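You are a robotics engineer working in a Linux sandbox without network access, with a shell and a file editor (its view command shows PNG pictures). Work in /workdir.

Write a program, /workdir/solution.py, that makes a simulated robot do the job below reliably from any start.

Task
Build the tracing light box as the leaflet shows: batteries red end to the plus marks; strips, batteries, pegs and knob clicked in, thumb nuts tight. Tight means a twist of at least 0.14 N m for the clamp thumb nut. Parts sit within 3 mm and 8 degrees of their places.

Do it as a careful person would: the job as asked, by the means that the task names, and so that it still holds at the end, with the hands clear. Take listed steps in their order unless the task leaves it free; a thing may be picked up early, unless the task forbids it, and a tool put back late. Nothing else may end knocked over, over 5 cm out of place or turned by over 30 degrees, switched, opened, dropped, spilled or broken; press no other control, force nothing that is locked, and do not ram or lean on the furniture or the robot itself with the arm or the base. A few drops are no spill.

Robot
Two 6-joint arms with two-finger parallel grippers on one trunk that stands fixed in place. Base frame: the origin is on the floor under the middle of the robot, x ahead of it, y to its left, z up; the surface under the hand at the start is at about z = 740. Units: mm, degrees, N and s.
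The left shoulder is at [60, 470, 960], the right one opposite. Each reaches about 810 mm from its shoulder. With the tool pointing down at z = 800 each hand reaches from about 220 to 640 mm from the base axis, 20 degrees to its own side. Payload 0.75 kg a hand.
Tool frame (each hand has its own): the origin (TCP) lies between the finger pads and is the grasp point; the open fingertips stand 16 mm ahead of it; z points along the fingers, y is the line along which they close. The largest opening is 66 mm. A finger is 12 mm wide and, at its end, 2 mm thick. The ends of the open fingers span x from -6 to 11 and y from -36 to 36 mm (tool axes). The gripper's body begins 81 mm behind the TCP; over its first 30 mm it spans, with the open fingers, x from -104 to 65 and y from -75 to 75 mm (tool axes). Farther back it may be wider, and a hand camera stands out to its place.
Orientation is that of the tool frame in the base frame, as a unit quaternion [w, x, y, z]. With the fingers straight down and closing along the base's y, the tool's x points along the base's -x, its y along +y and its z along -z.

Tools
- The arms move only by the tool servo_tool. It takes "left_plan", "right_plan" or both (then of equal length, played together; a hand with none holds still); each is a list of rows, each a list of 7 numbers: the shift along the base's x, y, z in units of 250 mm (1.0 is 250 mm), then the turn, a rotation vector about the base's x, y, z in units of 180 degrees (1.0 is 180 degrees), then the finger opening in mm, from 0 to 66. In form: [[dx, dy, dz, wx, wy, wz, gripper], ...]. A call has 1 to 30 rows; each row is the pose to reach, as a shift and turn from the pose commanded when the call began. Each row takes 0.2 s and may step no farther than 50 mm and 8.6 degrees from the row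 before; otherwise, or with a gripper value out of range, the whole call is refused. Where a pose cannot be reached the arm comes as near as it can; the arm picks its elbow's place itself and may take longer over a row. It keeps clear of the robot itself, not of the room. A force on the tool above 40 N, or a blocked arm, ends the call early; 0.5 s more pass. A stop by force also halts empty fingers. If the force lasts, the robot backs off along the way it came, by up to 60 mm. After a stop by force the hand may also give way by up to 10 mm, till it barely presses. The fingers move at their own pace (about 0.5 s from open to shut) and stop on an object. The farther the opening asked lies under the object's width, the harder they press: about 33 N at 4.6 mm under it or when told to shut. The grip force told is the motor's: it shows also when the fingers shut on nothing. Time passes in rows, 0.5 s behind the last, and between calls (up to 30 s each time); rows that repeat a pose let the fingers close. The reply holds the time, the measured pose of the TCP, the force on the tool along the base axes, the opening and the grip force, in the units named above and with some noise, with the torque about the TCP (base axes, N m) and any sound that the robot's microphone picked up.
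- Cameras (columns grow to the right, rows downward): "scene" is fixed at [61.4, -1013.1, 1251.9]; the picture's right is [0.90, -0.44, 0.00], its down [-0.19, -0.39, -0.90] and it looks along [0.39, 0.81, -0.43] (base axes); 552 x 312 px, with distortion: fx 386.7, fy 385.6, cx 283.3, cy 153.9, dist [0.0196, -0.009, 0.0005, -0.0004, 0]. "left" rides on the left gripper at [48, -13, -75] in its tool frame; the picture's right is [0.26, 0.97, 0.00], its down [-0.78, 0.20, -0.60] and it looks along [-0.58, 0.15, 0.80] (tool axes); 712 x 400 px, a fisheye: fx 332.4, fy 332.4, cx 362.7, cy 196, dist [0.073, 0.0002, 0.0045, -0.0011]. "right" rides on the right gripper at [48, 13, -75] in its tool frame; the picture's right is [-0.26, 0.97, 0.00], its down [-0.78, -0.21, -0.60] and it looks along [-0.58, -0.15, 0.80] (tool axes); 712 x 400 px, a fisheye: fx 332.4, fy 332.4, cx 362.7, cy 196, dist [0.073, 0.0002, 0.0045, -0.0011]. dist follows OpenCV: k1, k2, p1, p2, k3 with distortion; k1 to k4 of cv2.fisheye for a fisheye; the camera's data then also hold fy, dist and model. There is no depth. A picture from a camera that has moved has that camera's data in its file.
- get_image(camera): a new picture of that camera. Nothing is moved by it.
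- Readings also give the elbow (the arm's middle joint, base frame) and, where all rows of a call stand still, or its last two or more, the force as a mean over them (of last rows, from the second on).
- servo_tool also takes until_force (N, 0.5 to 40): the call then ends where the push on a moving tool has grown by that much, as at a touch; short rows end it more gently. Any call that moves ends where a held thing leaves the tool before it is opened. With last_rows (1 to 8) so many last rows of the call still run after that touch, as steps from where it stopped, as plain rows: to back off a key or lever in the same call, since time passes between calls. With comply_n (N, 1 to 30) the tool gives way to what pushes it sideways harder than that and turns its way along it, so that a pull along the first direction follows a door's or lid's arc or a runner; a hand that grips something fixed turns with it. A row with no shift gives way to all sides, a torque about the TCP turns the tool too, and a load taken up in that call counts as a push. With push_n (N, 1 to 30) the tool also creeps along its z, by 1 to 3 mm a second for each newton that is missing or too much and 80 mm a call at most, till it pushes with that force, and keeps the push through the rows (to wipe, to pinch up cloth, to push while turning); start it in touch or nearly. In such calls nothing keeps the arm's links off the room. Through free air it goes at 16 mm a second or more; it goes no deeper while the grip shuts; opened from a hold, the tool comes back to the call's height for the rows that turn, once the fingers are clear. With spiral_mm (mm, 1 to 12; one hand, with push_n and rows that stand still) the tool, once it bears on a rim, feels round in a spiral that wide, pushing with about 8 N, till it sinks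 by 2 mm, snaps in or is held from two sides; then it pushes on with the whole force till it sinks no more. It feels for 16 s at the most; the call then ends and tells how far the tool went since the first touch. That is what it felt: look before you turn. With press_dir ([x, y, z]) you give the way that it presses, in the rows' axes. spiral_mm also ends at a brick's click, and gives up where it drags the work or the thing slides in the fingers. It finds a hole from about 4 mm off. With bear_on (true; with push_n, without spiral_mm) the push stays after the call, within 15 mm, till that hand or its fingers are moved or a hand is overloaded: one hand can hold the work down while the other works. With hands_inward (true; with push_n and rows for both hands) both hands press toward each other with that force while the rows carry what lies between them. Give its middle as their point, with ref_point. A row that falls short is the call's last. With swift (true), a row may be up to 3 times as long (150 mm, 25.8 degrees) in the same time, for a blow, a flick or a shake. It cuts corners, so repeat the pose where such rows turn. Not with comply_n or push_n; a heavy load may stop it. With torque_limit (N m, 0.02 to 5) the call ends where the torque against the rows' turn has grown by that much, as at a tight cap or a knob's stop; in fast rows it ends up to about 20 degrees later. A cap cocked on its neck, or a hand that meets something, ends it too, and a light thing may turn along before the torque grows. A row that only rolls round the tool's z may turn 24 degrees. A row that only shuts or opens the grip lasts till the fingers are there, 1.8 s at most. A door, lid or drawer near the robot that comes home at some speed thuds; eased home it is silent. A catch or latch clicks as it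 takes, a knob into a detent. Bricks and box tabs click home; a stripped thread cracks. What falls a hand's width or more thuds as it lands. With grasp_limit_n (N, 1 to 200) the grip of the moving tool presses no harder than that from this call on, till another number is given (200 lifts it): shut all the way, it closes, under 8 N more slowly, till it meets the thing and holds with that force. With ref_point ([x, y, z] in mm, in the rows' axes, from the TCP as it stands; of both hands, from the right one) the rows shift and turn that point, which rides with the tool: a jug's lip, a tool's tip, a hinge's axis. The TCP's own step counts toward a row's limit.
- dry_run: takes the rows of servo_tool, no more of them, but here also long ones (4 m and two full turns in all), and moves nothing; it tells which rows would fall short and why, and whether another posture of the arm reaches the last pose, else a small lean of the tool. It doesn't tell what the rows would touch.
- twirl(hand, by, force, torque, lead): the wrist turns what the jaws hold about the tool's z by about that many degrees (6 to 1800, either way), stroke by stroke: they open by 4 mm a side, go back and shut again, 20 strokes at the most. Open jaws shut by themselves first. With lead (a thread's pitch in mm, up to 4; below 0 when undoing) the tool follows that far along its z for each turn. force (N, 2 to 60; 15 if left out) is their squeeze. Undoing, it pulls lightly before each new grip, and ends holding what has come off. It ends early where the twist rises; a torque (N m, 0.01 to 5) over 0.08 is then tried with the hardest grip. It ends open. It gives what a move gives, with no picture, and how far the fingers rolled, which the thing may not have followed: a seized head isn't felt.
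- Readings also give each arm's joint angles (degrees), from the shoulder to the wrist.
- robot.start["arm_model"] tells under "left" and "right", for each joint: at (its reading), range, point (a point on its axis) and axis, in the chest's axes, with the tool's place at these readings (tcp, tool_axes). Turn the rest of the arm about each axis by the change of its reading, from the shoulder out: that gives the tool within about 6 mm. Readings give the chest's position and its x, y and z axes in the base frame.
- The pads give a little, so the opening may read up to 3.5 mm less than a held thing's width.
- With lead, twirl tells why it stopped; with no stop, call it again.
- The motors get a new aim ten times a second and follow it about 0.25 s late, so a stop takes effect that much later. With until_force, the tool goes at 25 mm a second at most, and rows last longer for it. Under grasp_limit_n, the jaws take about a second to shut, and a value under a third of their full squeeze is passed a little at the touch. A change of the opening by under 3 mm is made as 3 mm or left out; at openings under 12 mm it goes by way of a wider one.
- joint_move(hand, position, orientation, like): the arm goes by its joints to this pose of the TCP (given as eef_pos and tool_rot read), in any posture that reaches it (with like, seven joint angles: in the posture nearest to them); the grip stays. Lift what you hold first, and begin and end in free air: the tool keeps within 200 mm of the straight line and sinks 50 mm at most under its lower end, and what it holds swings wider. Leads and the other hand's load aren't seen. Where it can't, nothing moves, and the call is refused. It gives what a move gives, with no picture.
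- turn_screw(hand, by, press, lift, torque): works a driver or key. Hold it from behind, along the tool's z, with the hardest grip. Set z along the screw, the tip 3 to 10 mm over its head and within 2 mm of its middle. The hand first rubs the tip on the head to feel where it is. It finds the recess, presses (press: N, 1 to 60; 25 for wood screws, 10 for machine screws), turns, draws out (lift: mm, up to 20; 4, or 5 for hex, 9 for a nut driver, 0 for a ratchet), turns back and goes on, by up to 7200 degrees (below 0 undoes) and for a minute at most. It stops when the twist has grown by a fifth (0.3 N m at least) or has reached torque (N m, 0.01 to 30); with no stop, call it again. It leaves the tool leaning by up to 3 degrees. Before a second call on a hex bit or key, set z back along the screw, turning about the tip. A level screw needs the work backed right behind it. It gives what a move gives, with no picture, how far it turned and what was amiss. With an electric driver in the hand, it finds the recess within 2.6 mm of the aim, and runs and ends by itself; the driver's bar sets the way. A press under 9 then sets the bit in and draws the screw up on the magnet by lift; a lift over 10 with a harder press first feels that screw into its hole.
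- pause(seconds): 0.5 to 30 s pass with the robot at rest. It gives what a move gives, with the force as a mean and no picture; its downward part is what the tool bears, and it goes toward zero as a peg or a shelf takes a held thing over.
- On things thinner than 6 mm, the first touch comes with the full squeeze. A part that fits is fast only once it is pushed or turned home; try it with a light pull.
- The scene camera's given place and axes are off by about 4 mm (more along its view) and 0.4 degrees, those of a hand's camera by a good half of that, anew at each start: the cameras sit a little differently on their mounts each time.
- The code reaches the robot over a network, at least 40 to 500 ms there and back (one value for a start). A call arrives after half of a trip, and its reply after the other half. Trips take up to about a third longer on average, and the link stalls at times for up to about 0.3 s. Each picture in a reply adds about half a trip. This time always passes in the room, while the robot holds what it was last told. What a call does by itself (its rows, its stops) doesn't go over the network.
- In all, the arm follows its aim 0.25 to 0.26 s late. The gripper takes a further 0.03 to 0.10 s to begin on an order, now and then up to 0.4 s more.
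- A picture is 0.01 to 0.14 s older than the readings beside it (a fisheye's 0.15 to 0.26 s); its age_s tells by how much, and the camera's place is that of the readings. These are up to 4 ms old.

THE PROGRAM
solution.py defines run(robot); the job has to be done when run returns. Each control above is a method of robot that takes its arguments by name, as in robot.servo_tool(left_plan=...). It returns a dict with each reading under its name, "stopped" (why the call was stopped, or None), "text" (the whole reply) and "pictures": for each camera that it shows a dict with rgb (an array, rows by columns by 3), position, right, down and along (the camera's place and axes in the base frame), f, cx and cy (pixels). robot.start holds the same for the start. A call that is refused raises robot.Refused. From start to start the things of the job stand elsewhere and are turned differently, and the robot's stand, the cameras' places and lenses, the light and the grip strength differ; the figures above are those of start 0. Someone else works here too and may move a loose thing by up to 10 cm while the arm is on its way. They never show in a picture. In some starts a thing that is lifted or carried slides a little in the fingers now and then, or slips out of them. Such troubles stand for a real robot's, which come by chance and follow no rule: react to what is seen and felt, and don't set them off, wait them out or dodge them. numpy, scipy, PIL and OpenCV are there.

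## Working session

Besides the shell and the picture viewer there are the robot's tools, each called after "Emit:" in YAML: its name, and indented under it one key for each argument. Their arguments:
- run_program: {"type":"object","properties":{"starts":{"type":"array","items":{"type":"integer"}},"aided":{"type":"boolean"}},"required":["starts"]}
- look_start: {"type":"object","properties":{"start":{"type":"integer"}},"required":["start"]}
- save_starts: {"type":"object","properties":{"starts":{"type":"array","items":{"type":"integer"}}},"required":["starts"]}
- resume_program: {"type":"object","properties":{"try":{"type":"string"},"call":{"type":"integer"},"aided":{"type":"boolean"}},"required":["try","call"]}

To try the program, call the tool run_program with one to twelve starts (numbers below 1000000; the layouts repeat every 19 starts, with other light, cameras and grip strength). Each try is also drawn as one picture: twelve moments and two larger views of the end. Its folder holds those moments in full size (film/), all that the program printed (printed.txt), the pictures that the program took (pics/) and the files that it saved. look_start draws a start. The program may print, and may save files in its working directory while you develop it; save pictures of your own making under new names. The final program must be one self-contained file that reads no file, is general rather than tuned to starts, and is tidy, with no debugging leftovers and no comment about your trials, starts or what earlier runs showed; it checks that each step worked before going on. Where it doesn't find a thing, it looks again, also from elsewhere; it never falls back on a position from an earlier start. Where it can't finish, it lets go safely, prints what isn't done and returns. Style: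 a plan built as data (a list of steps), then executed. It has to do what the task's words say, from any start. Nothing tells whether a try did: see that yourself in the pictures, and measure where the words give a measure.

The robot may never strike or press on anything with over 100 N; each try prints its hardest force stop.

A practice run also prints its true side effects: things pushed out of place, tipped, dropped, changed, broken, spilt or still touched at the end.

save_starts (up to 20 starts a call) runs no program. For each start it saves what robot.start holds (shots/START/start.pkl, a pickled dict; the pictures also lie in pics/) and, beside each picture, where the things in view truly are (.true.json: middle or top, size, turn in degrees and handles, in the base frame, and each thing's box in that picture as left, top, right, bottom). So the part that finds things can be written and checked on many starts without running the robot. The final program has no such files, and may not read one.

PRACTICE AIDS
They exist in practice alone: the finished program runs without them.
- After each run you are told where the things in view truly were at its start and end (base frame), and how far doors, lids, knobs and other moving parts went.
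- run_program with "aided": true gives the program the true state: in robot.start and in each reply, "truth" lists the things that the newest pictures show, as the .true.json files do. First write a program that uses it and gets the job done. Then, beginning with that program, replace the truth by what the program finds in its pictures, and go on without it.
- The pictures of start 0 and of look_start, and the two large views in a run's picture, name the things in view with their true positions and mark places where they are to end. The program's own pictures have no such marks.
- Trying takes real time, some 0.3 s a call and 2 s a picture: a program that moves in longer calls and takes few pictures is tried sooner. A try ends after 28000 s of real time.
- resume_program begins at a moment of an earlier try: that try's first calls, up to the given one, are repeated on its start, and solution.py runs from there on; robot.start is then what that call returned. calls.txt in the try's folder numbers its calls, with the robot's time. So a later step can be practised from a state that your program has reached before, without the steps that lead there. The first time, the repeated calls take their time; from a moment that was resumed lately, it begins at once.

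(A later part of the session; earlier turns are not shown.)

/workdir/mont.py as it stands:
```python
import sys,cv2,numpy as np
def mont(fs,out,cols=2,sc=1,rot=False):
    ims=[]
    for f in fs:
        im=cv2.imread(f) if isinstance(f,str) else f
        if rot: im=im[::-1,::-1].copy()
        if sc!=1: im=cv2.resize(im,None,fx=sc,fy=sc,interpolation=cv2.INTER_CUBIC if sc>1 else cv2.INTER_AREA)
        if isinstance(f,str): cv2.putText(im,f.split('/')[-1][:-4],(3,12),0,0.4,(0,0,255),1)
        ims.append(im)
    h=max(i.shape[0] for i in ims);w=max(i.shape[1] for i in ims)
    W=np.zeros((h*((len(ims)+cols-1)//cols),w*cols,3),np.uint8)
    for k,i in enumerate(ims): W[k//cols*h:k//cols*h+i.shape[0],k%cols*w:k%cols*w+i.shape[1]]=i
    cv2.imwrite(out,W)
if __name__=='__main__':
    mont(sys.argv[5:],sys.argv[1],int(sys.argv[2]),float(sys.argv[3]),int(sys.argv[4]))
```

```bash
cd /workdir; cut -c1-150 runs/005_start0/printed.txt | sed -n 40,56p; f=($(ls runs/005_start0/pics/*right.png)); echo ${#f[@]}; python3 mont.py v/a.png 2 1 0 ${f[@]:1:5} ${f[@]:6:3};  python3 mont.py v/b.png 2 1 0 ${f[@]: -11:8}
```

```text
right [ 300. -400. 1000.] err [  7.4  58.4 -53.9] [-0.3 -9.  10.5] None ['right hand out of reach, approached as far as the arm can: row 4 (row 4: joi
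left [339.39692621 196.57979857 900.        ] err [0.4 0.4 0.1] [ 0.1  0.1 -0. ] None []
left [509.39692621 196.57979857 900.        ] err [-2.8 -3.6 -2.2] [-0.1  0.4 -0.4] None []
left [339.39692621  -3.42020143 900.        ] err [ 1.2  1.1 -8.6] [0.7 0.1 0.4] None []
left [459.88561858   7.32103612 898.80125702] err [-2.7  0.2  7.2] [-0.9  0.3 -0.1] None []
left [454.13240447   9.2713456  815.74398888] err [ 0.2 -2.3  2. ] [-0.1 -0.8 -0.7] None []
left [544.18456631  12.78868767 815.        ] err [ 0.3  0.6 -4.2] [ 0.5  0.7 -0.3] None []
left [452.96712858   7.03287142 815.74398888] err [ 1.5  3.  -4.2] [-0.3  0.9  1.2] None []
left [550.64139876  19.35860124 815.        ] err [-2.3 -1.   3.2] [ 0.1 -0.  -0.1] None []
left [450.           5.80384653 815.74398888] err [1.5 1.9 4.9] [-1.1  1.4  0.3] None []
left [560.          34.23801893 815.        ] err [-3.  -3.  -3.2] [ 0.  -0.1  0.1] None []
left [430.41818093  29.58181907 815.        ] err [22.1 15.1 -2.4] [ 1.5 -0.9  2.7] None []
left [540.41818093  29.58181907 815.        ] err [-21.5 -12.5   4.3] [-0.4  0.3 -2.4] None []
left [365. 210. 805.] err [-1.  -1.2  0.1] [-0.1  0.1  0.5] None []
left [365. 120. 805.] err [0.9 5.2 3.8] [-0.1 -0.3  0.3] None []
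left [333.735002   210.         800.89987604] err [ 3.  -2.7 -0.7] [ 0.3  0.2 -0.5] None []
left [333.735002   120.         800.89987604] err [-2.2  1.8  3.8] [-0.4 -0.3  0.4] None []
39
```

View /workdir/v/a.png

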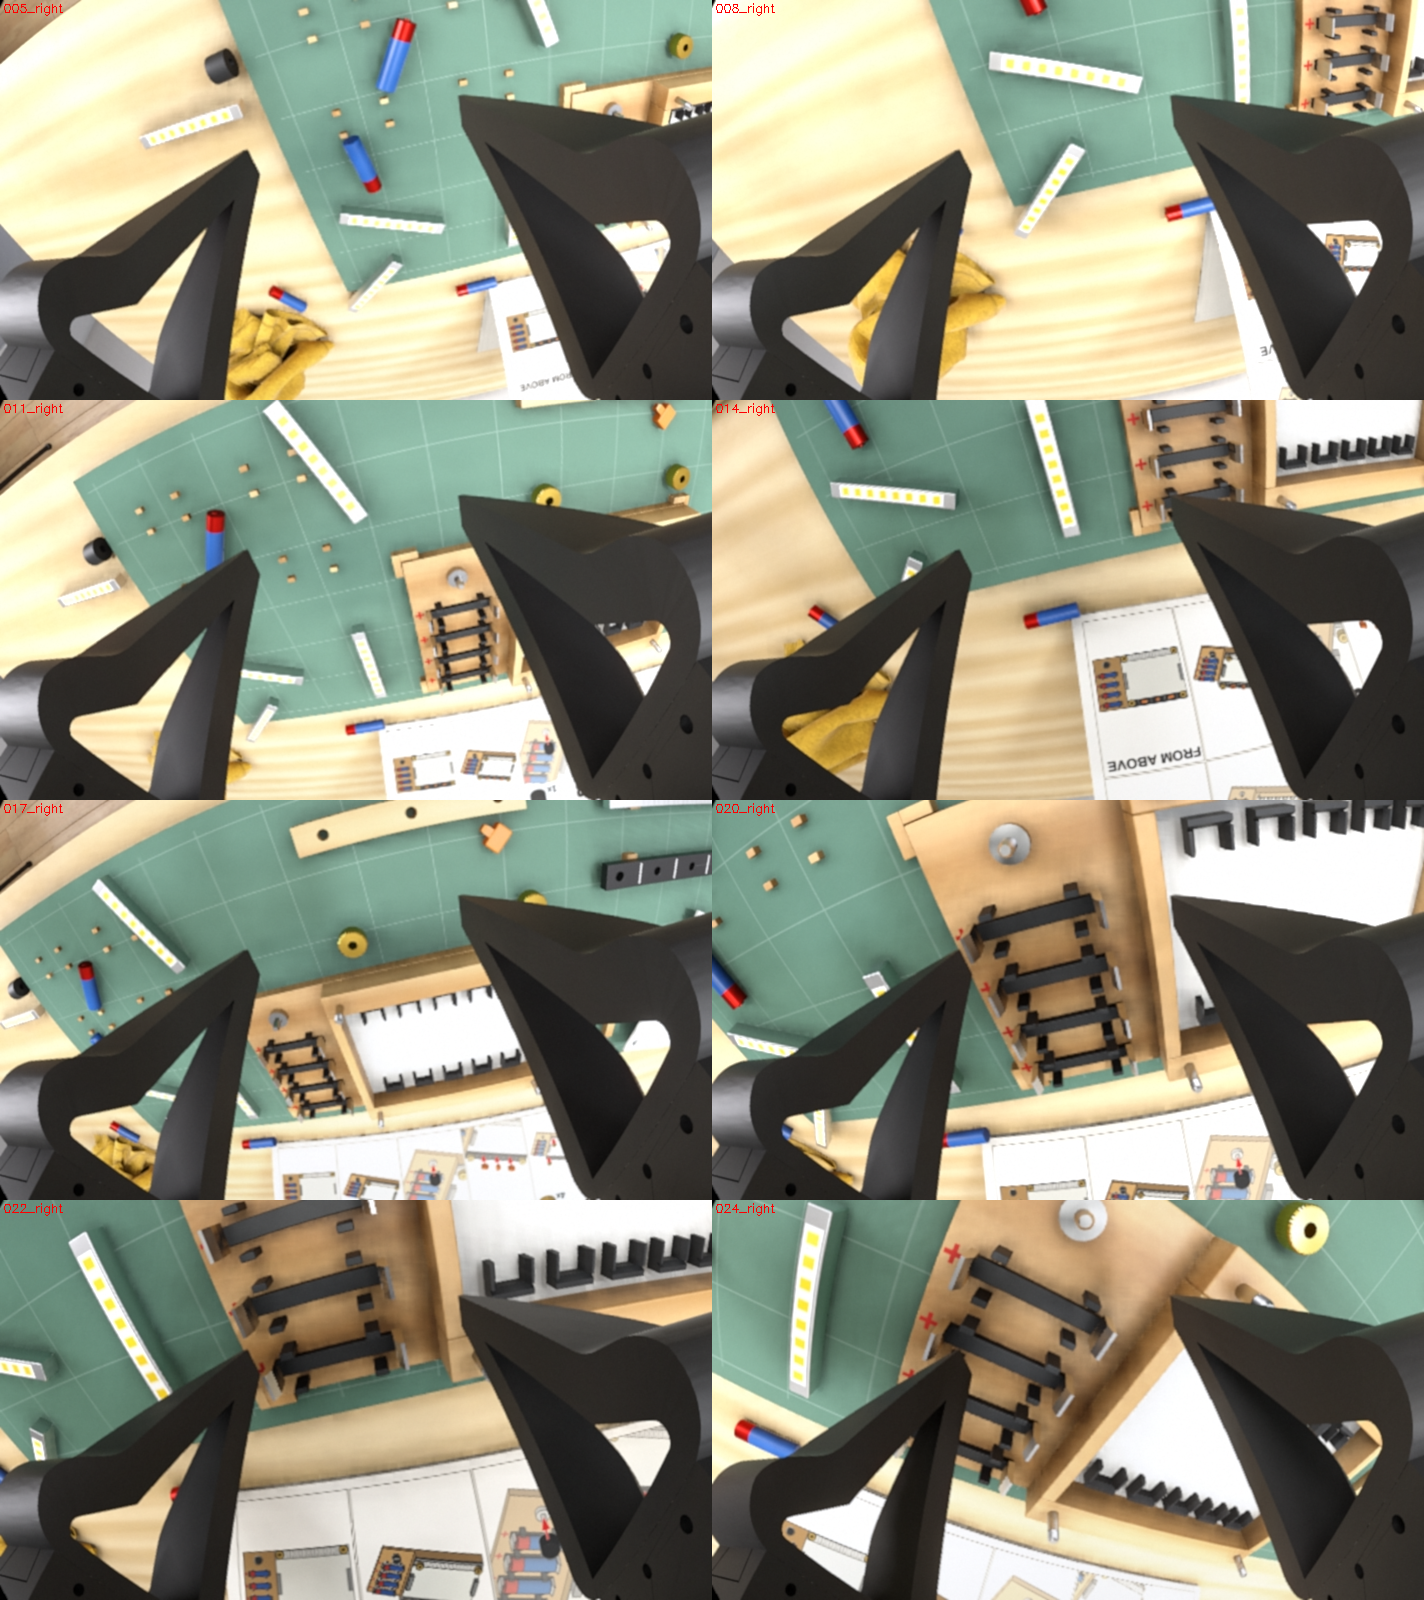

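View /workdir/v/b.png

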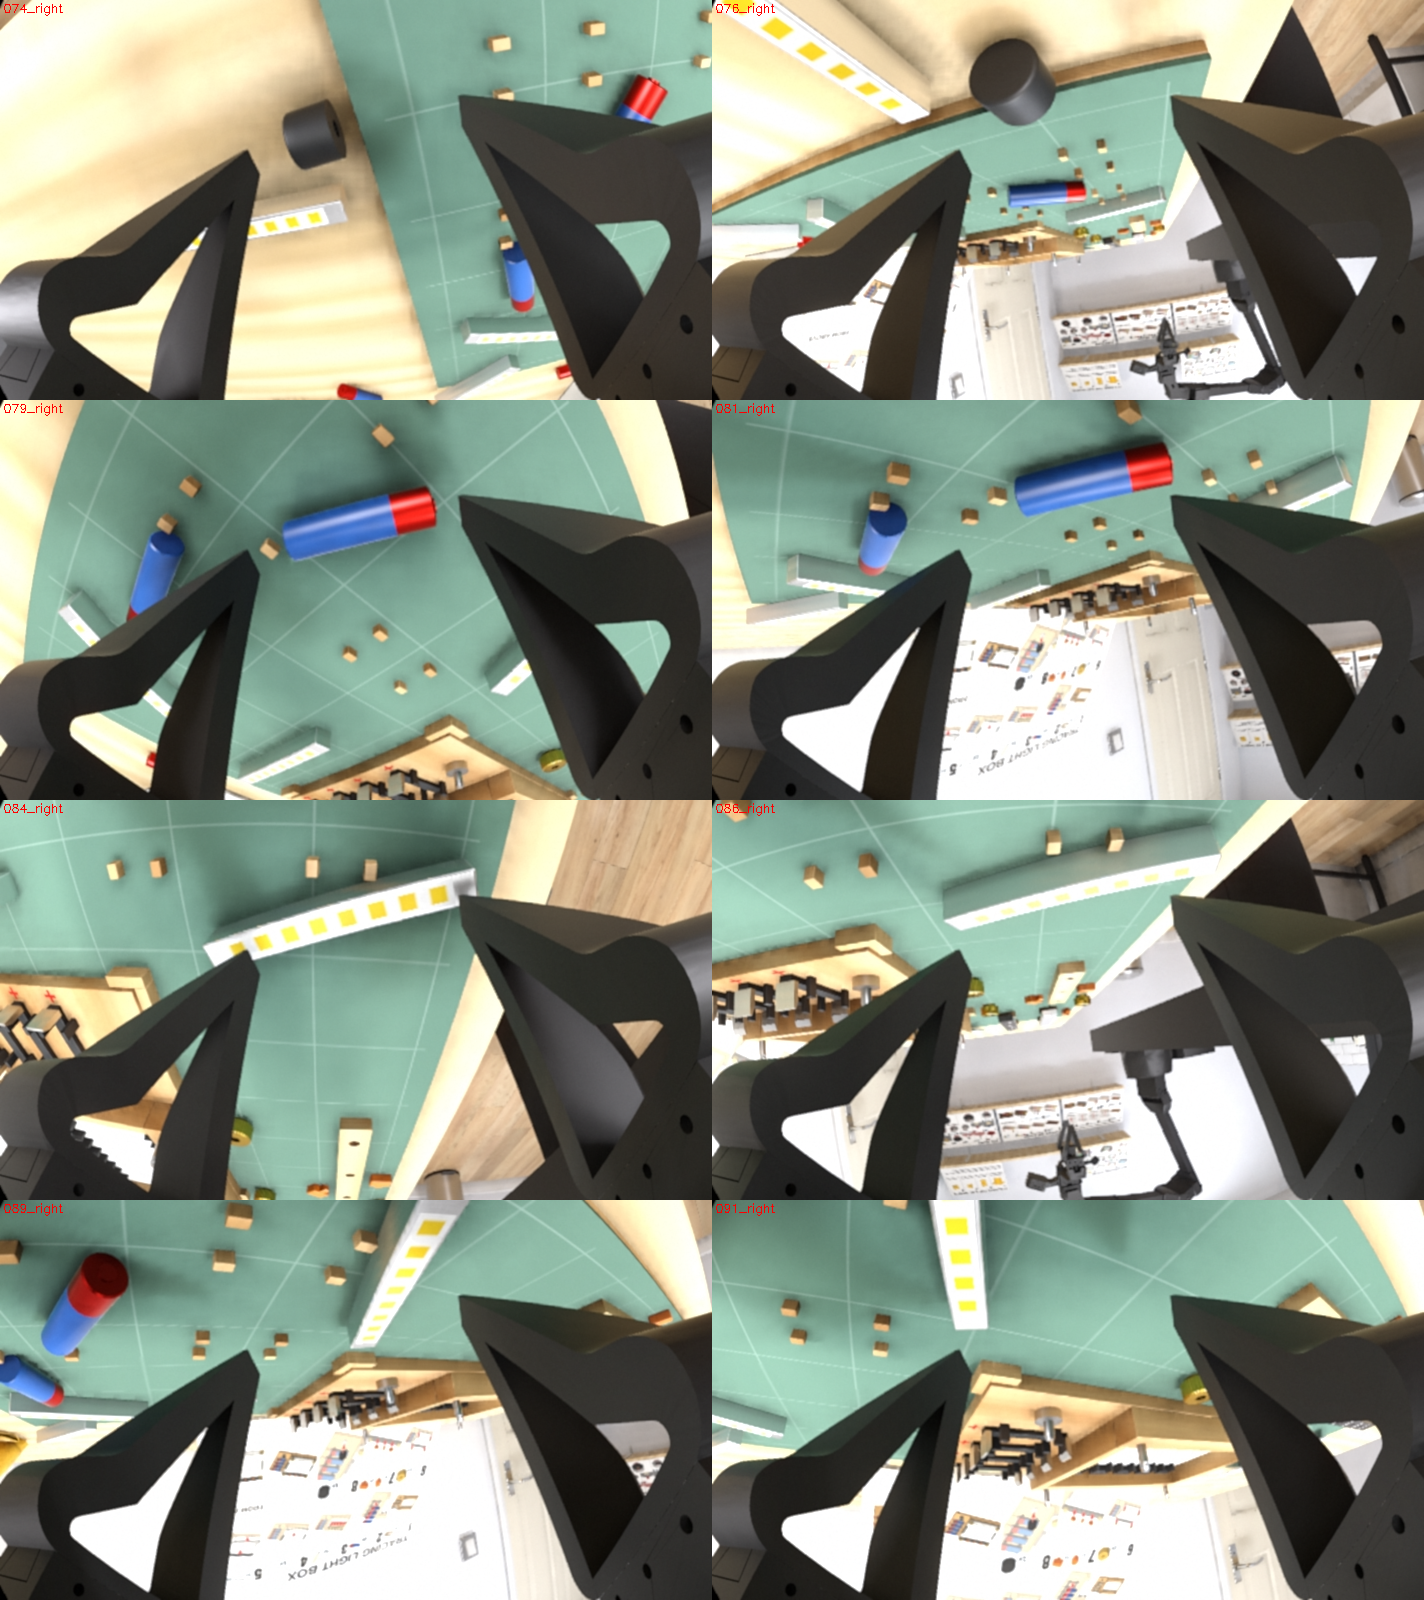

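```bash
cd /workdir; f=($(ls runs/005_start0/pics/*left.png)); echo ${#f[@]}; python3 mont.py v/a.png 2 1 0 ${f[@]:1:3} ${f[@]:5:1} ${f[@]:11:2} ${f[@]:13:2};  python3 mont.py v/b.png 2 1 0 ${f[@]:15:2} ${f[@]:18:1} ${f[@]:20:5}
```

```text
29
```

View /workdir/v/a.png

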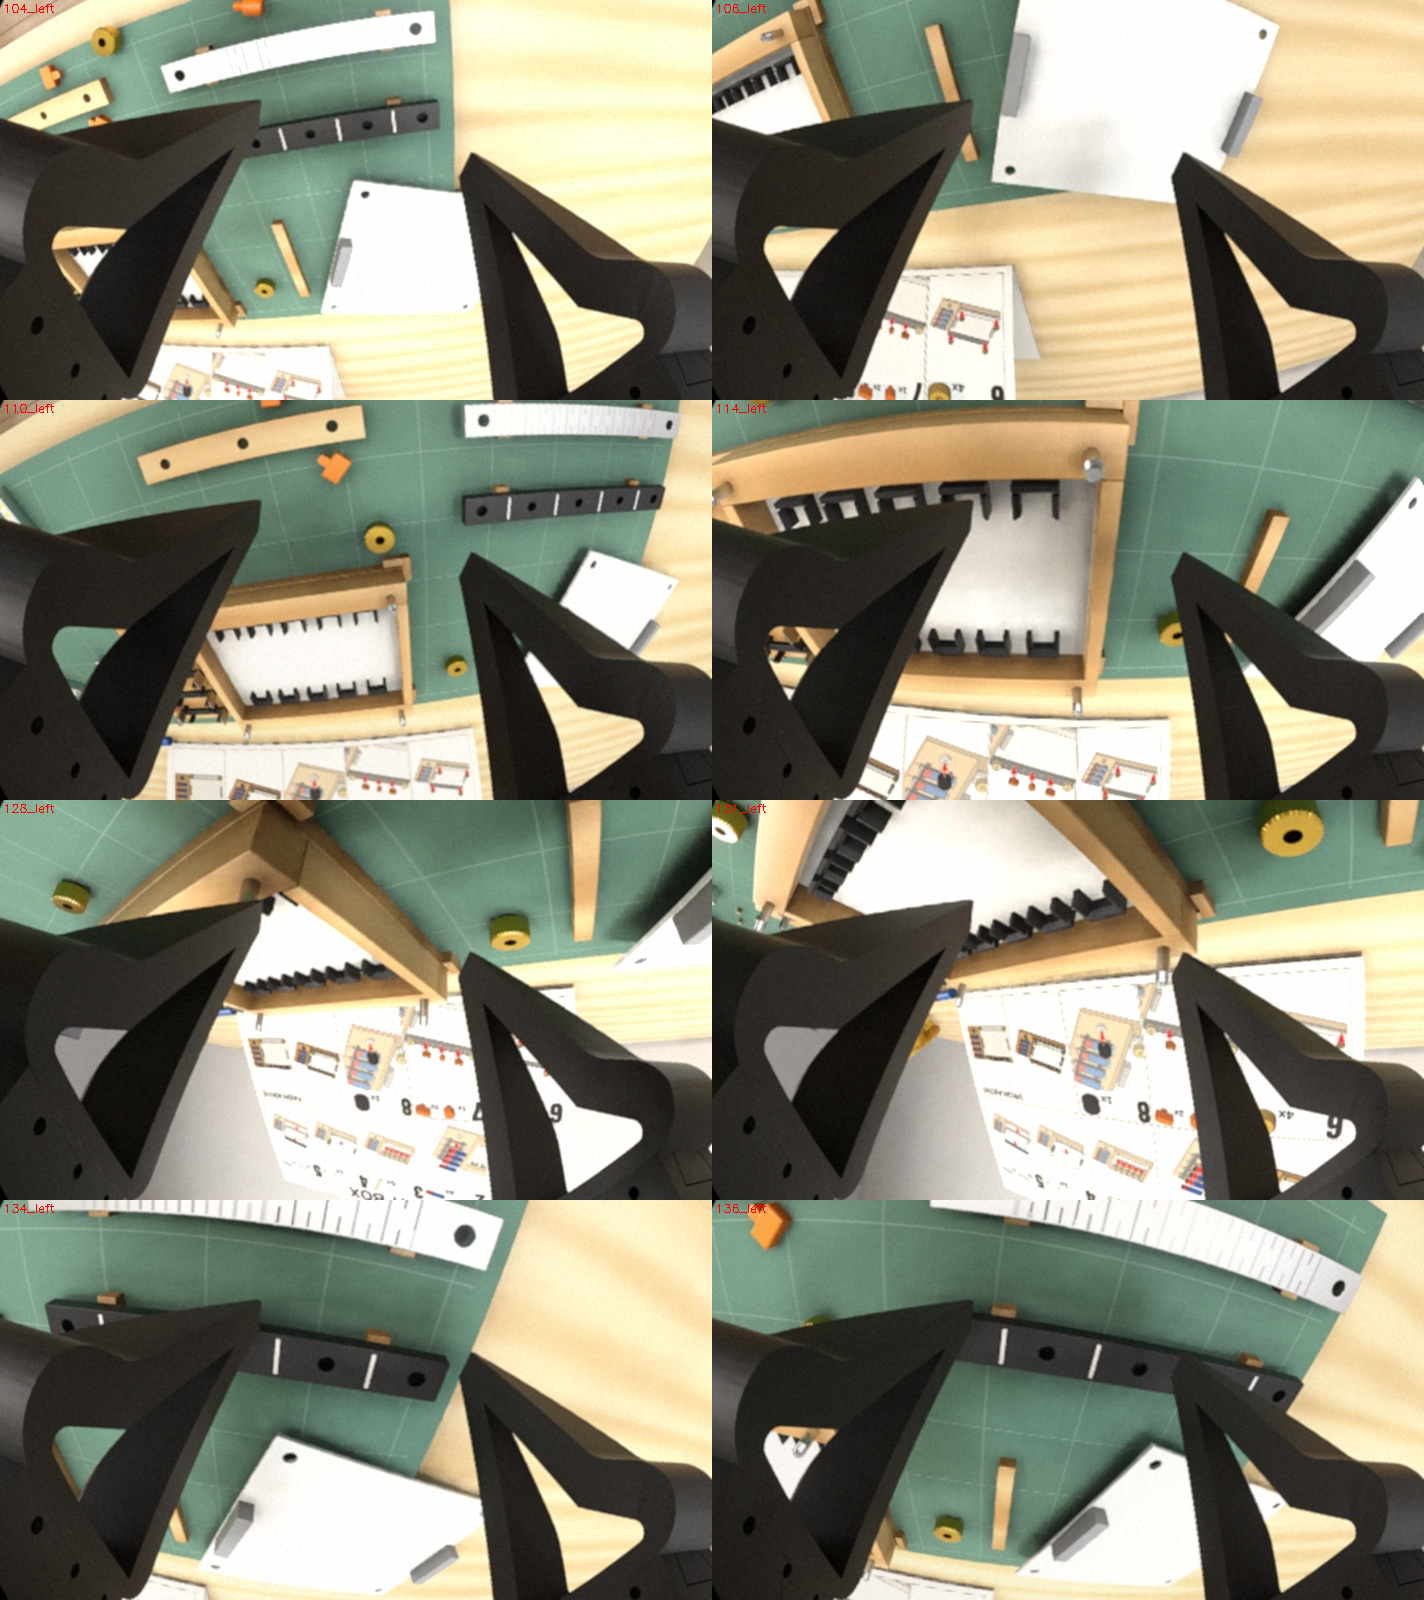

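View /workdir/v/b.png

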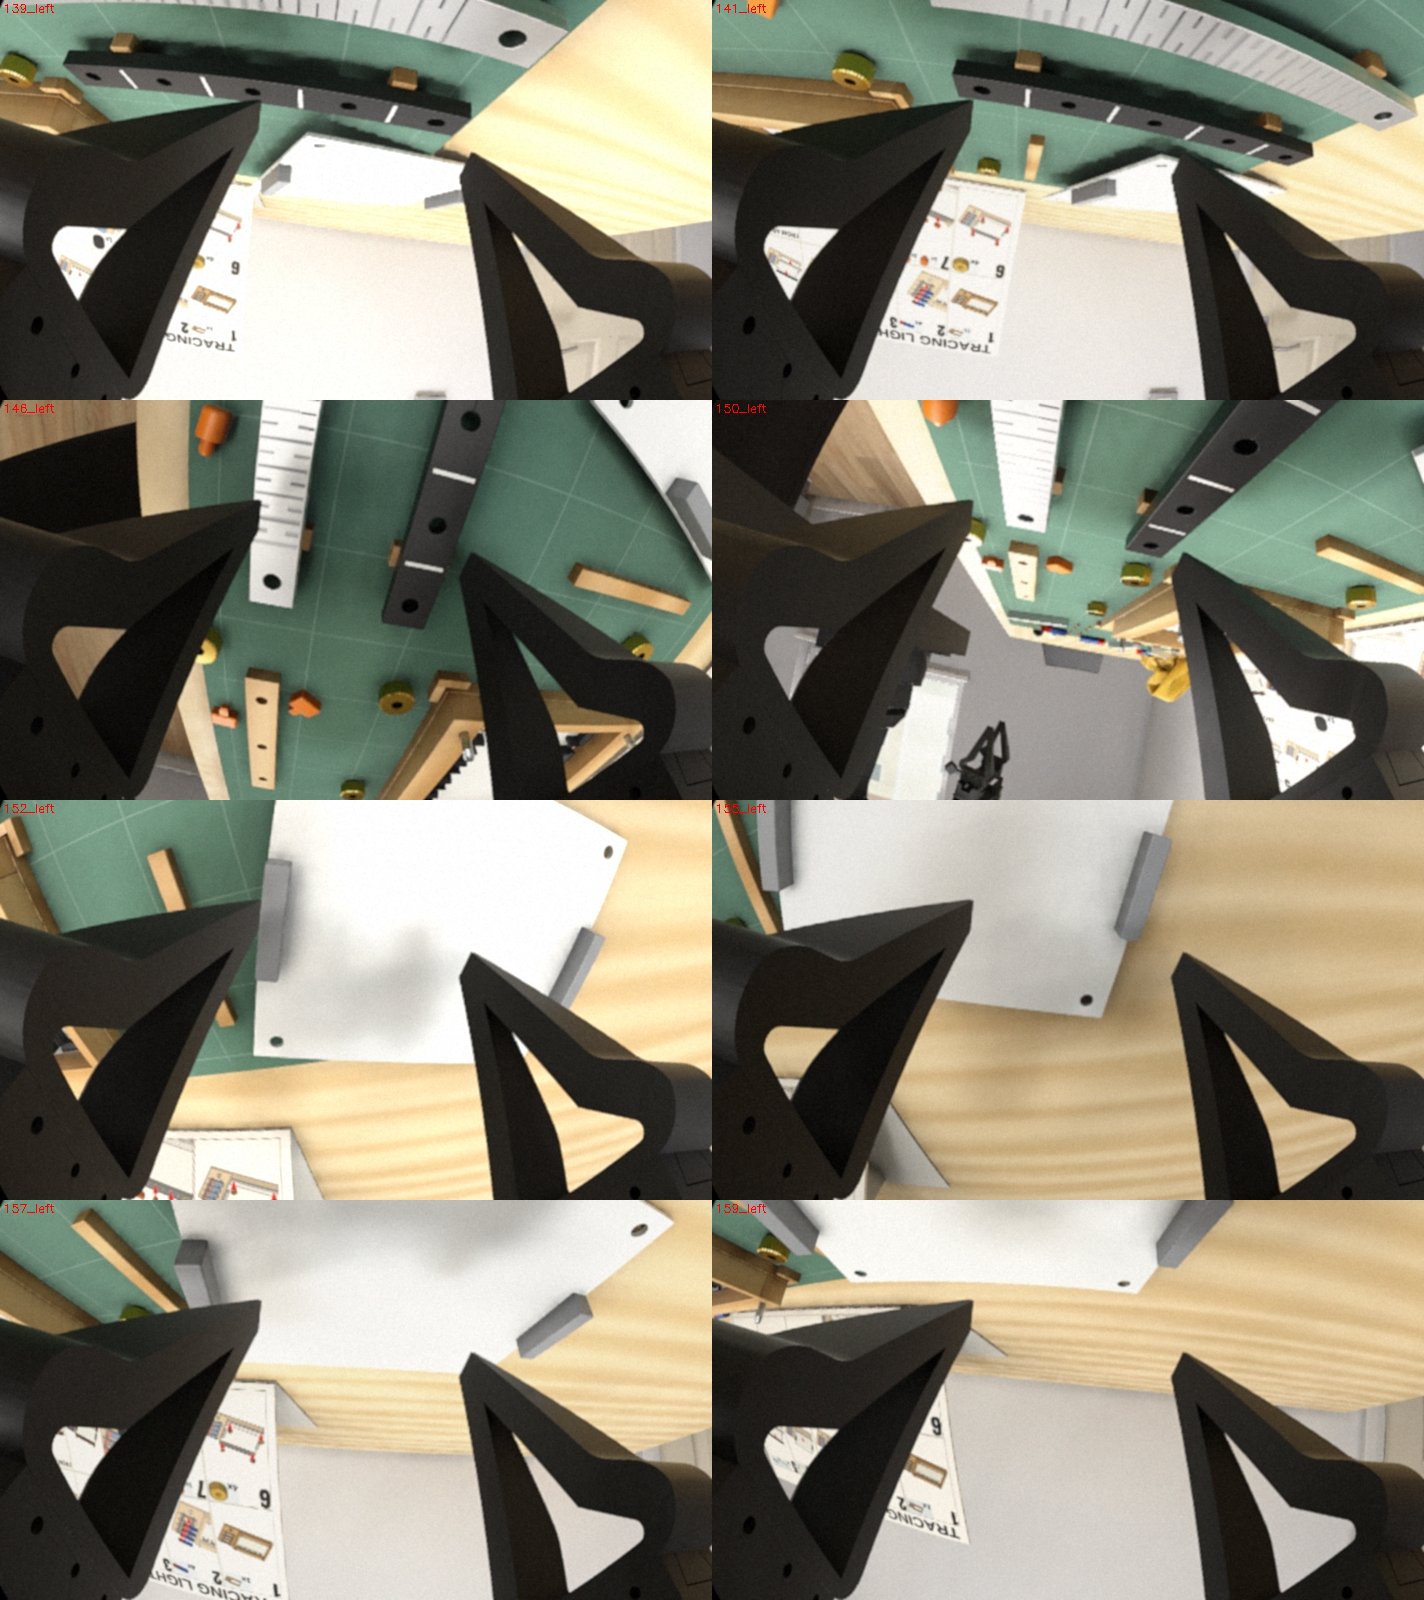

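```bash
cd /workdir; cat > geo.py <<'E'
import numpy as np, cv2, pickle
from scipy.spatial.transform import Rotation as Rot
np.set_printoptions(precision=2,suppress=True,linewidth=170)
class Cam:
    def __init__(s,p):
        s.rgb=p['rgb']; s.t=np.array(p['position'],float)
        R=np.array([p['right'],p['down'],p['along']],float).T
        U,_,V=np.linalg.svd(R); s.R=U@V
        s.f=np.array([p['f'],p.get('fy',p['f'])]); s.c=np.array([p['cx'],p['cy']]); s.k=np.array(p['dist'],float); s.fish=p['model']=='fisheye'
        s.R0=s.R.copy(); s.t0=s.t.copy()
    def pc(s,Q):
        if s.fish:
            r=np.hypot(Q[...,0],Q[...,1])+1e-12; th=np.arctan2(r,Q[...,2]); t2=th*th; k=s.k
            d=th*(1+t2*(k[0]+t2*(k[1]+t2*(k[2]+t2*k[3]))))
            return Q[...,:2]*(d/r)[...,None]*s.f+s.c
        x=Q[...,0]/Q[...,2];y=Q[...,1]/Q[...,2];r2=x*x+y*y;k=s.k;g=1+r2*(k[0]+r2*(k[1]+r2*k[4]))
        return np.stack([x*g+2*k[2]*x*y+k[3]*(r2+2*x*x),y*g+k[2]*(r2+2*y*y)+2*k[3]*x*y],-1)*s.f+s.c
    def proj(s,P): return s.pc((np.asarray(P,float)-s.t)@s.R)
    def ray(s,uv):
        m=(np.asarray(uv,float)-s.c)/s.f
        if s.fish:
            d=np.linalg.norm(m,axis=-1)+1e-12; th=d.copy(); k=s.k
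            for _ in range(8):
                t2=th*th; th=d/(1+t2*(k[0]+t2*(k[1]+t2*(k[2]+t2*k[3]))))
            v=np.concatenate([m*(np.sin(th)/d)[...,None],np.cos(th)[...,None]],-1)
        else:
            n=m.copy()
            for _ in range(6):
                v=np.concatenate([n,np.ones_like(n[...,:1])],-1); n=n+(m-(s.pc(v)-s.c)/s.f)
            v=v/np.linalg.norm(v,axis=-1,keepdims=True)
        return v@s.R.T
    def onz(s,uv,z):
        d=s.ray(uv); return s.t+d*((z-s.t[2])/d[...,2])[...,None]
    def ortho(s,x0,x1,y0,y1,z,k=2):
        X,Y=np.meshgrid(np.arange(x1,x0,-1/k),np.arange(y1,y0,-1/k),indexing='ij')
        P=np.stack([X,Y,np.full_like(X,z)],-1); uv=s.proj(P).astype(np.float32)
        uv[((P-s.t)@s.R)[...,2]<0]=-9
        return cv2.remap(s.rgb,uv[...,0],uv[...,1],cv2.INTER_CUBIC)
def load(run):
    L=pickle.load(open(f'/workdir/runs/{run}/log.pkl','rb')); out=[]
    for c,r0,r in L:
        k=Cam(r['pictures'][c]); k.name=c; k.r=r0; k.truth=r.get('truth'); out.append(k)
    return out
def ticks(im,x0,x1,y0,y1,k,step=50,col=(255,0,255)):
    im=np.ascontiguousarray(im)
    for x in np.arange(np.ceil(x0/step)*step,x1,step):
        cv2.putText(im,f'{x:.0f}',(2,int((x1-x)*k)),0,.4,col,1)
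        for y in np.arange(np.ceil(y0/step)*step,y1,step):
            cv2.drawMarker(im,(int(round((y1-y)*k)),int(round((x1-x)*k))),col,0,5,1)
    for y in np.arange(np.ceil(y0/step)*step,y1,step): cv2.putText(im,f'{y:.0f}',(int((y1-y)*k)-10,10),0,.4,col,1)
    return im
def save(f,im): cv2.imwrite(f,np.ascontiguousarray(im[...,::-1]))
E
python3 - <<'E'
from geo import *
C=load('005_start0'); print(len(C)); print(C[0].truth if C[0].truth is None else str(C[0].truth)[:600])
b=(230,700,-560,330)
save('v/a.png',np.vstack([ticks(C[i].ortho(*b,749,1.5),*b,1.5) for i in (2,40)]))
E
```

```text
66
[{'name': 'diffuser panel', 'centre': [536.0, 243.0, 762.0], 'size': [180.0, 160.0, 16.0], 'yaw': -112.0, 'tilt': 7, 'foot_top_z': [740.0, 784.0]}, {'name': 'peg bar', 'centre': [385.0, 165.0, 761.0], 'size': [180.0, 20.0, 8.0], 'yaw': -90.0, 'tilt': 0, 'foot_top_z': [757.0, 765.0]}, {'name': 'scale bar', 'centre': [325.0, 165.0, 761.0], 'size': [180.0, 20.0, 8.0], 'yaw': -90.0, 'tilt': 0, 'foot_top_z': [757.0, 765.0]}, {'name': 'battery', 'centre': [655.0, -322.0, 747.0], 'size': [50.0, 14.0, 14.0], 'yaw': -88.0, 'tilt': 23, 'foot_top_z': [738.0, 756.0]}, {'name': 'battery', 'centre': [606.0,
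```

View /workdir/v/a.png

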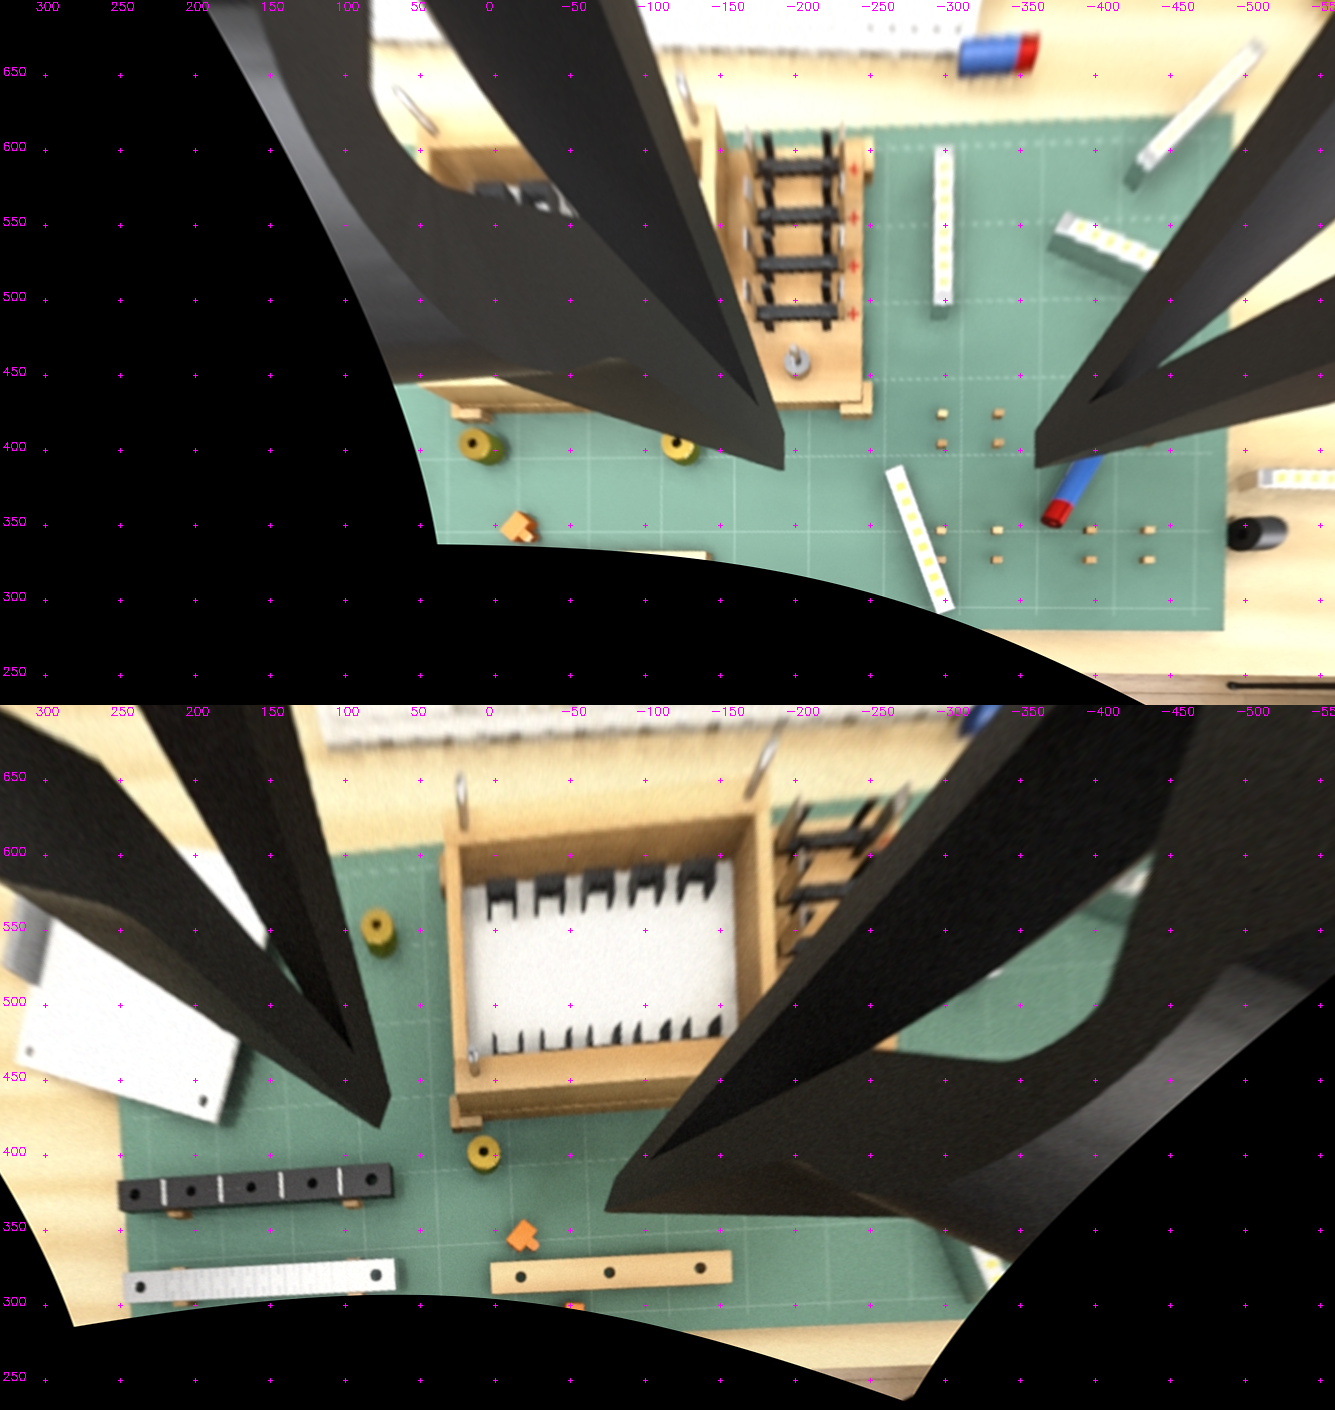

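```bash
cd /workdir; cat > grid.py <<'E'
from geo import *
from scipy.optimize import least_squares
from scipy import ndimage as ni
def ridgepts(c):
    im=c.rgb.astype(np.float32); sm=cv2.GaussianBlur(im,(0,0),1.2)
    r,g,b=sm[...,0],sm[...,1],sm[...,2]
    green=((g>r*1.1+3)&(g>b*1.02)&(g>55)).astype(np.uint8)
    green=cv2.erode(cv2.morphologyEx(green,cv2.MORPH_CLOSE,np.ones((3,3),np.uint8)),np.ones((9,9),np.uint8))>0
    L=np.log(im.sum(2)+30); s=1.3
    xx=ni.gaussian_filter(L,s,order=(0,2));yy=ni.gaussian_filter(L,s,order=(2,0));xy=ni.gaussian_filter(L,s,order=(1,1))
    gx=ni.gaussian_filter(L,s,order=(0,1));gy=ni.gaussian_filter(L,s,order=(1,0))
    lam=(xx+yy)/2-np.sqrt((xx-yy)**2/4+xy*xy); a=0.5*np.arctan2(-2*xy,-(xx-yy)); nx,ny=np.cos(a),np.sin(a)
    t=-(gx*nx+gy*ny)/(lam-1e-9)
    ok=green&(lam<-0.006)&(np.abs(t*nx)<.5)&(np.abs(t*ny)<.5)
    lab,n=ni.label(ok,np.ones((3,3))); sz=np.bincount(lab.ravel()); ok&=sz[lab]>=8
    v,u=np.nonzero(ok)
    return np.stack([u+(t*nx)[ok],v+(t*ny)[ok]],1),np.stack([nx[ok],ny[ok]],1)
X0,Y0=445,-110
def gridfit(c,R0,t0,nstart=60,seed=0,sr=2.5,st=5):
    uv,n=ridgepts(c)
    if len(uv)<150: return None
    k=np.random.default_rng(seed); idx=k.permutation(len(uv))[:700]; uv,n=uv[idx],n[idx]
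    d0=c.ray(uv)@c.R; d1=c.ray(uv+n)@c.R; d2=c.ray(uv+n[:,::-1]*[1,-1])@c.R
    def pl(d,R,t): w=d@R.T; return t[:2]+w[:,:2]*((749-t[2])/np.minimum(w[:,2],-.02))[:,None]
    def res(x,ax=None):
        R=Rot.from_rotvec(np.radians(x[:3])).as_matrix()@R0;t=t0+x[3:]
        P=pl(d0,R,t); N=pl(d1,R,t)-P; T=pl(d2,R,t)-P
        ax=(np.abs(T[:,0])>np.abs(T[:,1])).astype(int); i=np.arange(len(P))
        e=(P[i,ax]-np.array([X0,Y0])[ax]+25)%50-25
        return e/np.maximum(np.abs(N[i,ax]),.1)
    def gn(x,scales):
        for s in scales:
            r=res(x); J=np.stack([(res(x+1e-3*e)-r)/1e-3 for e in np.eye(6)],1); J[np.abs(J).max(1)>500]=0
            w=1/(1+(r/s)**2)**2/s**2; pri=np.diag(1/np.array([3,3,3,8,8,8.])**2)*5
            x=x-np.linalg.solve(J.T@(J*w[:,None])+pri,J.T@(w*r)+pri@x)
        return x,J,w
    best=[]
    for i in range(nstart):
        x=k.normal(size=6)*[sr,sr,sr,st,st,st]*(i>0)
        x,_,_=gn(x,[20,12,8,5,3,2]); best.append((np.mean(np.exp(-res(x)**2/2))-0.003*np.sum((x/[3,3,3,8,8,8])**2),x))
    x=max(best,key=lambda b:b[0])[1]; x,J,w=gn(x,[2,1,1,.7,.7,.7])
    c.R=Rot.from_rotvec(np.radians(x[:3])).as_matrix()@R0;c.t=t0+x[3:]
    sd=np.sqrt(np.diag(np.linalg.inv(J.T@(J*w[:,None])+1e-6*np.eye(6))))
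    r=res(x); return x,np.mean(np.abs(r)<1),np.median(np.abs(r)),sd
if __name__=='__main__':
    C=load('005_start0')+load('004_start0')
    for i,c in enumerate(C):
        o=gridfit(c,c.R0,c.t0,25); c.fit=o
        if o: print(i,c.name[0],o[0].round(1),'in %.2f med %.2f'%o[1:3],o[3].max().round(2),np.round(c.r[c.name+'_joint angles']).astype(int)[[0,1,3,4,5,6]])
    pickle.dump(C,open('C0.pkl','wb'))
E
time python3 grid.py
```

```text
0 r [ 2.  -0.2  0.3  2.1 -8.4 -0.2] in 0.89 med 0.20 0.24 [ 14  -2 123   0  58  13]
1 r [  2.4  -0.2   0.6   3.  -10.7  -0.5] in 0.92 med 0.13 0.42 [ 9 24 89  0 68  9]
2 r [ 1.7  0.6  0.3  1.6 -8.3 -0.4] in 0.91 med 0.22 0.17 [ 38   7 113  -1  60  39]
3 r [  2.3   0.3   0.9   2.6 -10.4  -0.1] in 0.96 med 0.15 0.36 [22 33 72  0 75 22]
4 r [ 1.6  1.1  0.7  1.9 -9.2 -0.7] in 0.95 med 0.15 0.26 [53 26 85  0 70 53]
5 r [  1.7   0.5   0.4   2.7 -10.8  -0.4] in 0.96 med 0.10 0.19 [35 39 78  1 63 34]
6 r [  2.1   0.6   0.9   3.  -11.2  -0.5] in 0.97 med 0.12 0.18 [30 54 50  0 76 30]
7 r [ 1.9  0.6  0.4  1.2 -9.5 -1.8] in 0.93 med 0.11 0.11 [ 34  42  75   1  64 -11]
8 r [ 1.9  0.8  0.9  2.1 -9.9 -1.9] in 0.96 med 0.09 0.23 [ 32  52  52   0  75 -14]
9 r [  2.    0.5   0.4  -0.8 -10.6  -2.9] in 0.88 med 0.07 0.09 [ 35  41  76   1  63 -55]
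10 r [  2.2   0.6   0.9  -0.8 -11.2  -3.6] in 0.89 med 0.07 0.2 [ 32  52  53   0  75 -58]
11 r [  2.1   0.7   0.4  -1.7 -12.3  -3.7] in 0.90 med 0.11 0.19 [  35   40   79    1   62 -101]
12 r [  2.2   0.6   0.8  -1.6 -12.7  -3.5] in 0.91 med 0.14 0.11 [  32   49   59    0   72 -104]
13 r [  1.7  -1.3  -0.8   1.5 -11.4   0.4] in 0.94 med 0.08 0.12 [  20   34   98   46   46 -102]
14 r [  2.   -1.3  -0.4   1.6 -11.7   0.2] in 0.98 med 0.10 0.29 [ 17  42  81  43  54 -98]
15 r [ -0.5  -0.5  -1.2   2.9 -14.   -0.4] in 0.94 med 0.11 0.09 [  30   24  121  111    9 -122]
16 r [ -0.   -0.6  -1.2   3.5 -13.6   0.7] in 0.98 med 0.05 0.28 [ 26  30 107  70  13 -86]
17 r [  0.2  -0.5  -1.3   3.3 -12.9   0.7] in 0.96 med 0.10 0.26 [ 31  29 110  41   3 -42]
18 r [  0.   -0.6  -1.    3.8 -13.1   0.7] in 0.99 med 0.10 0.27 [ 31  29 110  38   3 -39]
19 r [  1.9   1.    0.7   2.9 -10.9  -0.6] in 0.92 med 0.14 0.13 [42 46 64 -2 70 43]
20 r [ 1.2  1.   0.9  4.  -8.2 -1. ] in 0.98 med 0.07 1.82 [39 62 36 -7 73 41]
21 r [ 1.9  0.8  0.6  1.3 -9.7 -1.9] in 0.88 med 0.10 0.09 [42 48 63  1 70 -3]
22 r [ 1.2  0.1  0.8 -0.9 -7.4  0.4] in 0.99 med 0.08 2.22 [ 36  61  36   2  74 -10]
23 r [  2.    0.9   0.7  -0.4 -10.6  -3.2] in 0.93 med 0.18 0.16 [ 43  48  64   1  70 -48]
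25 r [ -0.1  -0.7  -1.1   4.2 -12.3   0.3] in 0.87 med 0.14 0.11 [ 42  27 114  40   0 -43]
27 r [  1.4  -0.7  -0.4   2.2 -10.1  -2. ] in 0.93 med 0.10 0.09 [  0  13 136  -1  31   1]
28 r [  0.6  -2.3  -1.3   0.2 -11.2  -0.6] in 0.83 med 0.17 0.15 [ -27   25  131   44   55 -152]
29 r [ 1.6 -0.2 -0.4 -0.9 -9.4 -2.3] in 0.90 med 0.18 0.06 [ 19  19 125  -1  37 -41]
30 r [ -0.5  -1.3  -1.5   1.8 -13.9  -0.2] in 0.84 med 0.20 0.06 [  -6   21  145   99   41 -160]
31 r [  1.4   0.1  -0.3  -2.5 -10.6  -2.7] in 0.92 med 0.12 0.08 [ 36  19 123   1  38 -74]
32 r [  1.3  -1.8  -1.5   1.7 -11.2   0.3] in 0.94 med 0.14 0.08 [   9   28  124   57   55 -146]
33 r [ -1.3  -0.8  -1.4   1.8 -14.3  -1. ] in 0.82 med 0.26 0.07 [  28   17  153  160   35 -175]
34 r [ -0.4  -0.3  -1.5   2.  -12.5  -0.5] in 0.84 med 0.14 0.07 [  38   17  135  108    3 -113]
35 r [ -0.6  -0.4  -1.1   2.3 -12.7  -0.2] in 0.86 med 0.13 0.07 [  38   17  135  107    3 -112]
36 r [ -0.6  -0.4  -0.9   2.3 -13.   -0.4] in 0.89 med 0.11 0.07 [  39   17  135  107    3 -112]
37 r [ -1.   -0.3  -0.    1.6 -14.   -1.3] in 0.91 med 0.12 0.07 [  44   19  133  168    5 -169]
38 l [ 2.3  1.4 -2.9  5.1 -5.5  0.8] in 0.76 med 0.32 0.3 [ 44  13 104   0  63  24]
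39 l [ 2.   1.8 -2.6  4.4 -7.   0.7] in 0.59 med 0.32 0.51 [32 38 63  0 79 11]
40 l [ 2.4  0.8 -2.5  5.9 -5.2  0.7] in 0.65 med 0.37 0.21 [59 45 53  0 83 40]
41 l [ 2.8  1.  -2.2  5.4 -5.9 -0. ] in 0.59 med 0.36 0.35 [51 52 38 -6 79 32]
42 l [ 2.7  1.1 -2.3  4.5 -5.9  0.3] in 0.64 med 0.21 0.14 [51 62 35 -5 78 41]
43 l [ 3.4  1.1 -1.6  4.7 -6.7 -1. ] in 0.40 med 13.04 0.26 [ 48  65  33 -18  62  43]
44 l [ 2.6  1.  -2.6  5.6 -6.6  0.9] in 0.60 med 0.30 0.15 [49 60 39  0 76  5]
45 l [ 3.   1.  -2.5  5.4 -7.7 -0.5] in 0.40 med 13.27 0.5 [42 60 41  1 55 -3]
46 l [ 2.4  0.9 -2.8  6.3 -7.9  1.2] in 0.57 med 0.49 0.13 [ 48  62  34   6  80 -43]
47 l [ 1.4  0.1 -3.3  1.6 -8.3 -2.2] in 0.33 med 17.52 0.27 [ 33  65  36  34  62 -69]
48 l [ 3.6 -0.2 -1.8  5.  -5.8 -1.9] in 0.65 med 0.26 0.09 [ 49  37  94 -31  11  35]
49 l [ 2.9  0.4 -2.8  2.7 -7.5 -2.9] in 0.64 med 0.20 0.17 [ 44  46  74   8  20 -10]
50 l [ 2.1  1.8 -3.   2.  -5.8  0.4] in 0.51 med 0.61 0.13 [ 41  25 108   0  48  41]
51 l [ 2.3  1.3 -2.9  2.2 -5.6  0.4] in 0.49 med 1.90 0.13 [48 33 92  0 55 49]
52 l [  3.2  -4.    1.7  -9.4 -13.3  -2.9] in 0.32 med 6.36 0.23 [ 60  21 131 -82  34 133]
53 l [ 3.  -1.5 -1.1 -5.3 -6.3  0.9] in 0.40 med 7.23 0.16 [ 68  28 115 -66  41 122]
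54 l [ 2.2  1.4 -3.   4.3 -7.8  1.5] in 0.41 med 11.12 0.16 [ 42  25 107   2  49 -49]
55 l [ 2.5  1.1 -2.8  4.7 -7.4  1.9] in 0.33 med 21.04 0.16 [ 50  34  90  -1  56 -39]
56 l [ -0.9  -0.2  -3.8   2.5 -14.5   0.3] in 0.48 med 6.57 0.13 [  21   23  128   74   39 -132]
57 l [ -0.8  -0.1  -3.9   1.6 -14.    0.1] in 0.72 med 0.25 0.1 [  34   26  120   76   33 -122]
58 l [ 2.1  2.  -2.7  2.4 -6.5  1.3] in 0.63 med 0.16 0.26 [32 44 68 -1 69 11]
60 l [ 3.5 -0.1 -1.1  5.4 -5.1 -1.6] in 0.63 med 0.26 0.51 [ 32  25 114 -60   9  71]
61 l [ 0.8 -3.  -1.5 -1.9  2.7  3.3] in 0.44 med 1.98 42.33 [  21   25  120 -175    9  175]
66 r [ 1.5  1.   1.3  3.4 -8.9  0.1] in 0.95 med 0.11 0.49 [36 20 76 -9 72 38]
75 r [ 2.   0.7  1.3  1.7 -9.5 -1.4] in 0.86 med 0.20 0.53 [36 37 56  1 82 -4]
76 r [ 1.8  0.7  0.6  2.1 -9.4 -1.5] in 0.95 med 0.09 0.21 [36 41 69  0 66 -4]
77 r [  2.2   0.4   0.7  -0.7 -10.6  -3.3] in 0.88 med 0.10 0.13 [ 29  43  69   0  68 -62]
78 r [  2.2   0.6   0.8  -0.7 -11.1  -3.2] in 0.90 med 0.07 0.23 [ 33  47  60   0  73 -57]
79 r [  1.8   0.8   0.4   2.9 -10.3  -0.7] in 0.90 med 0.13 0.11 [42 34 84  0 61 42]
80 r [ 1.7  0.4  0.1  2.7 -9.6 -0.6] in 0.93 med 0.14 0.14 [ 32  24 102   0  54  31]
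81 r [ 1.7  0.3  0.2  2.5 -9.5 -0.9] in 0.90 med 0.14 0.11 [ 32  24 102   0  54  32]
real	0m10.847s
user	0m10.025s
sys	0m0.717s
```

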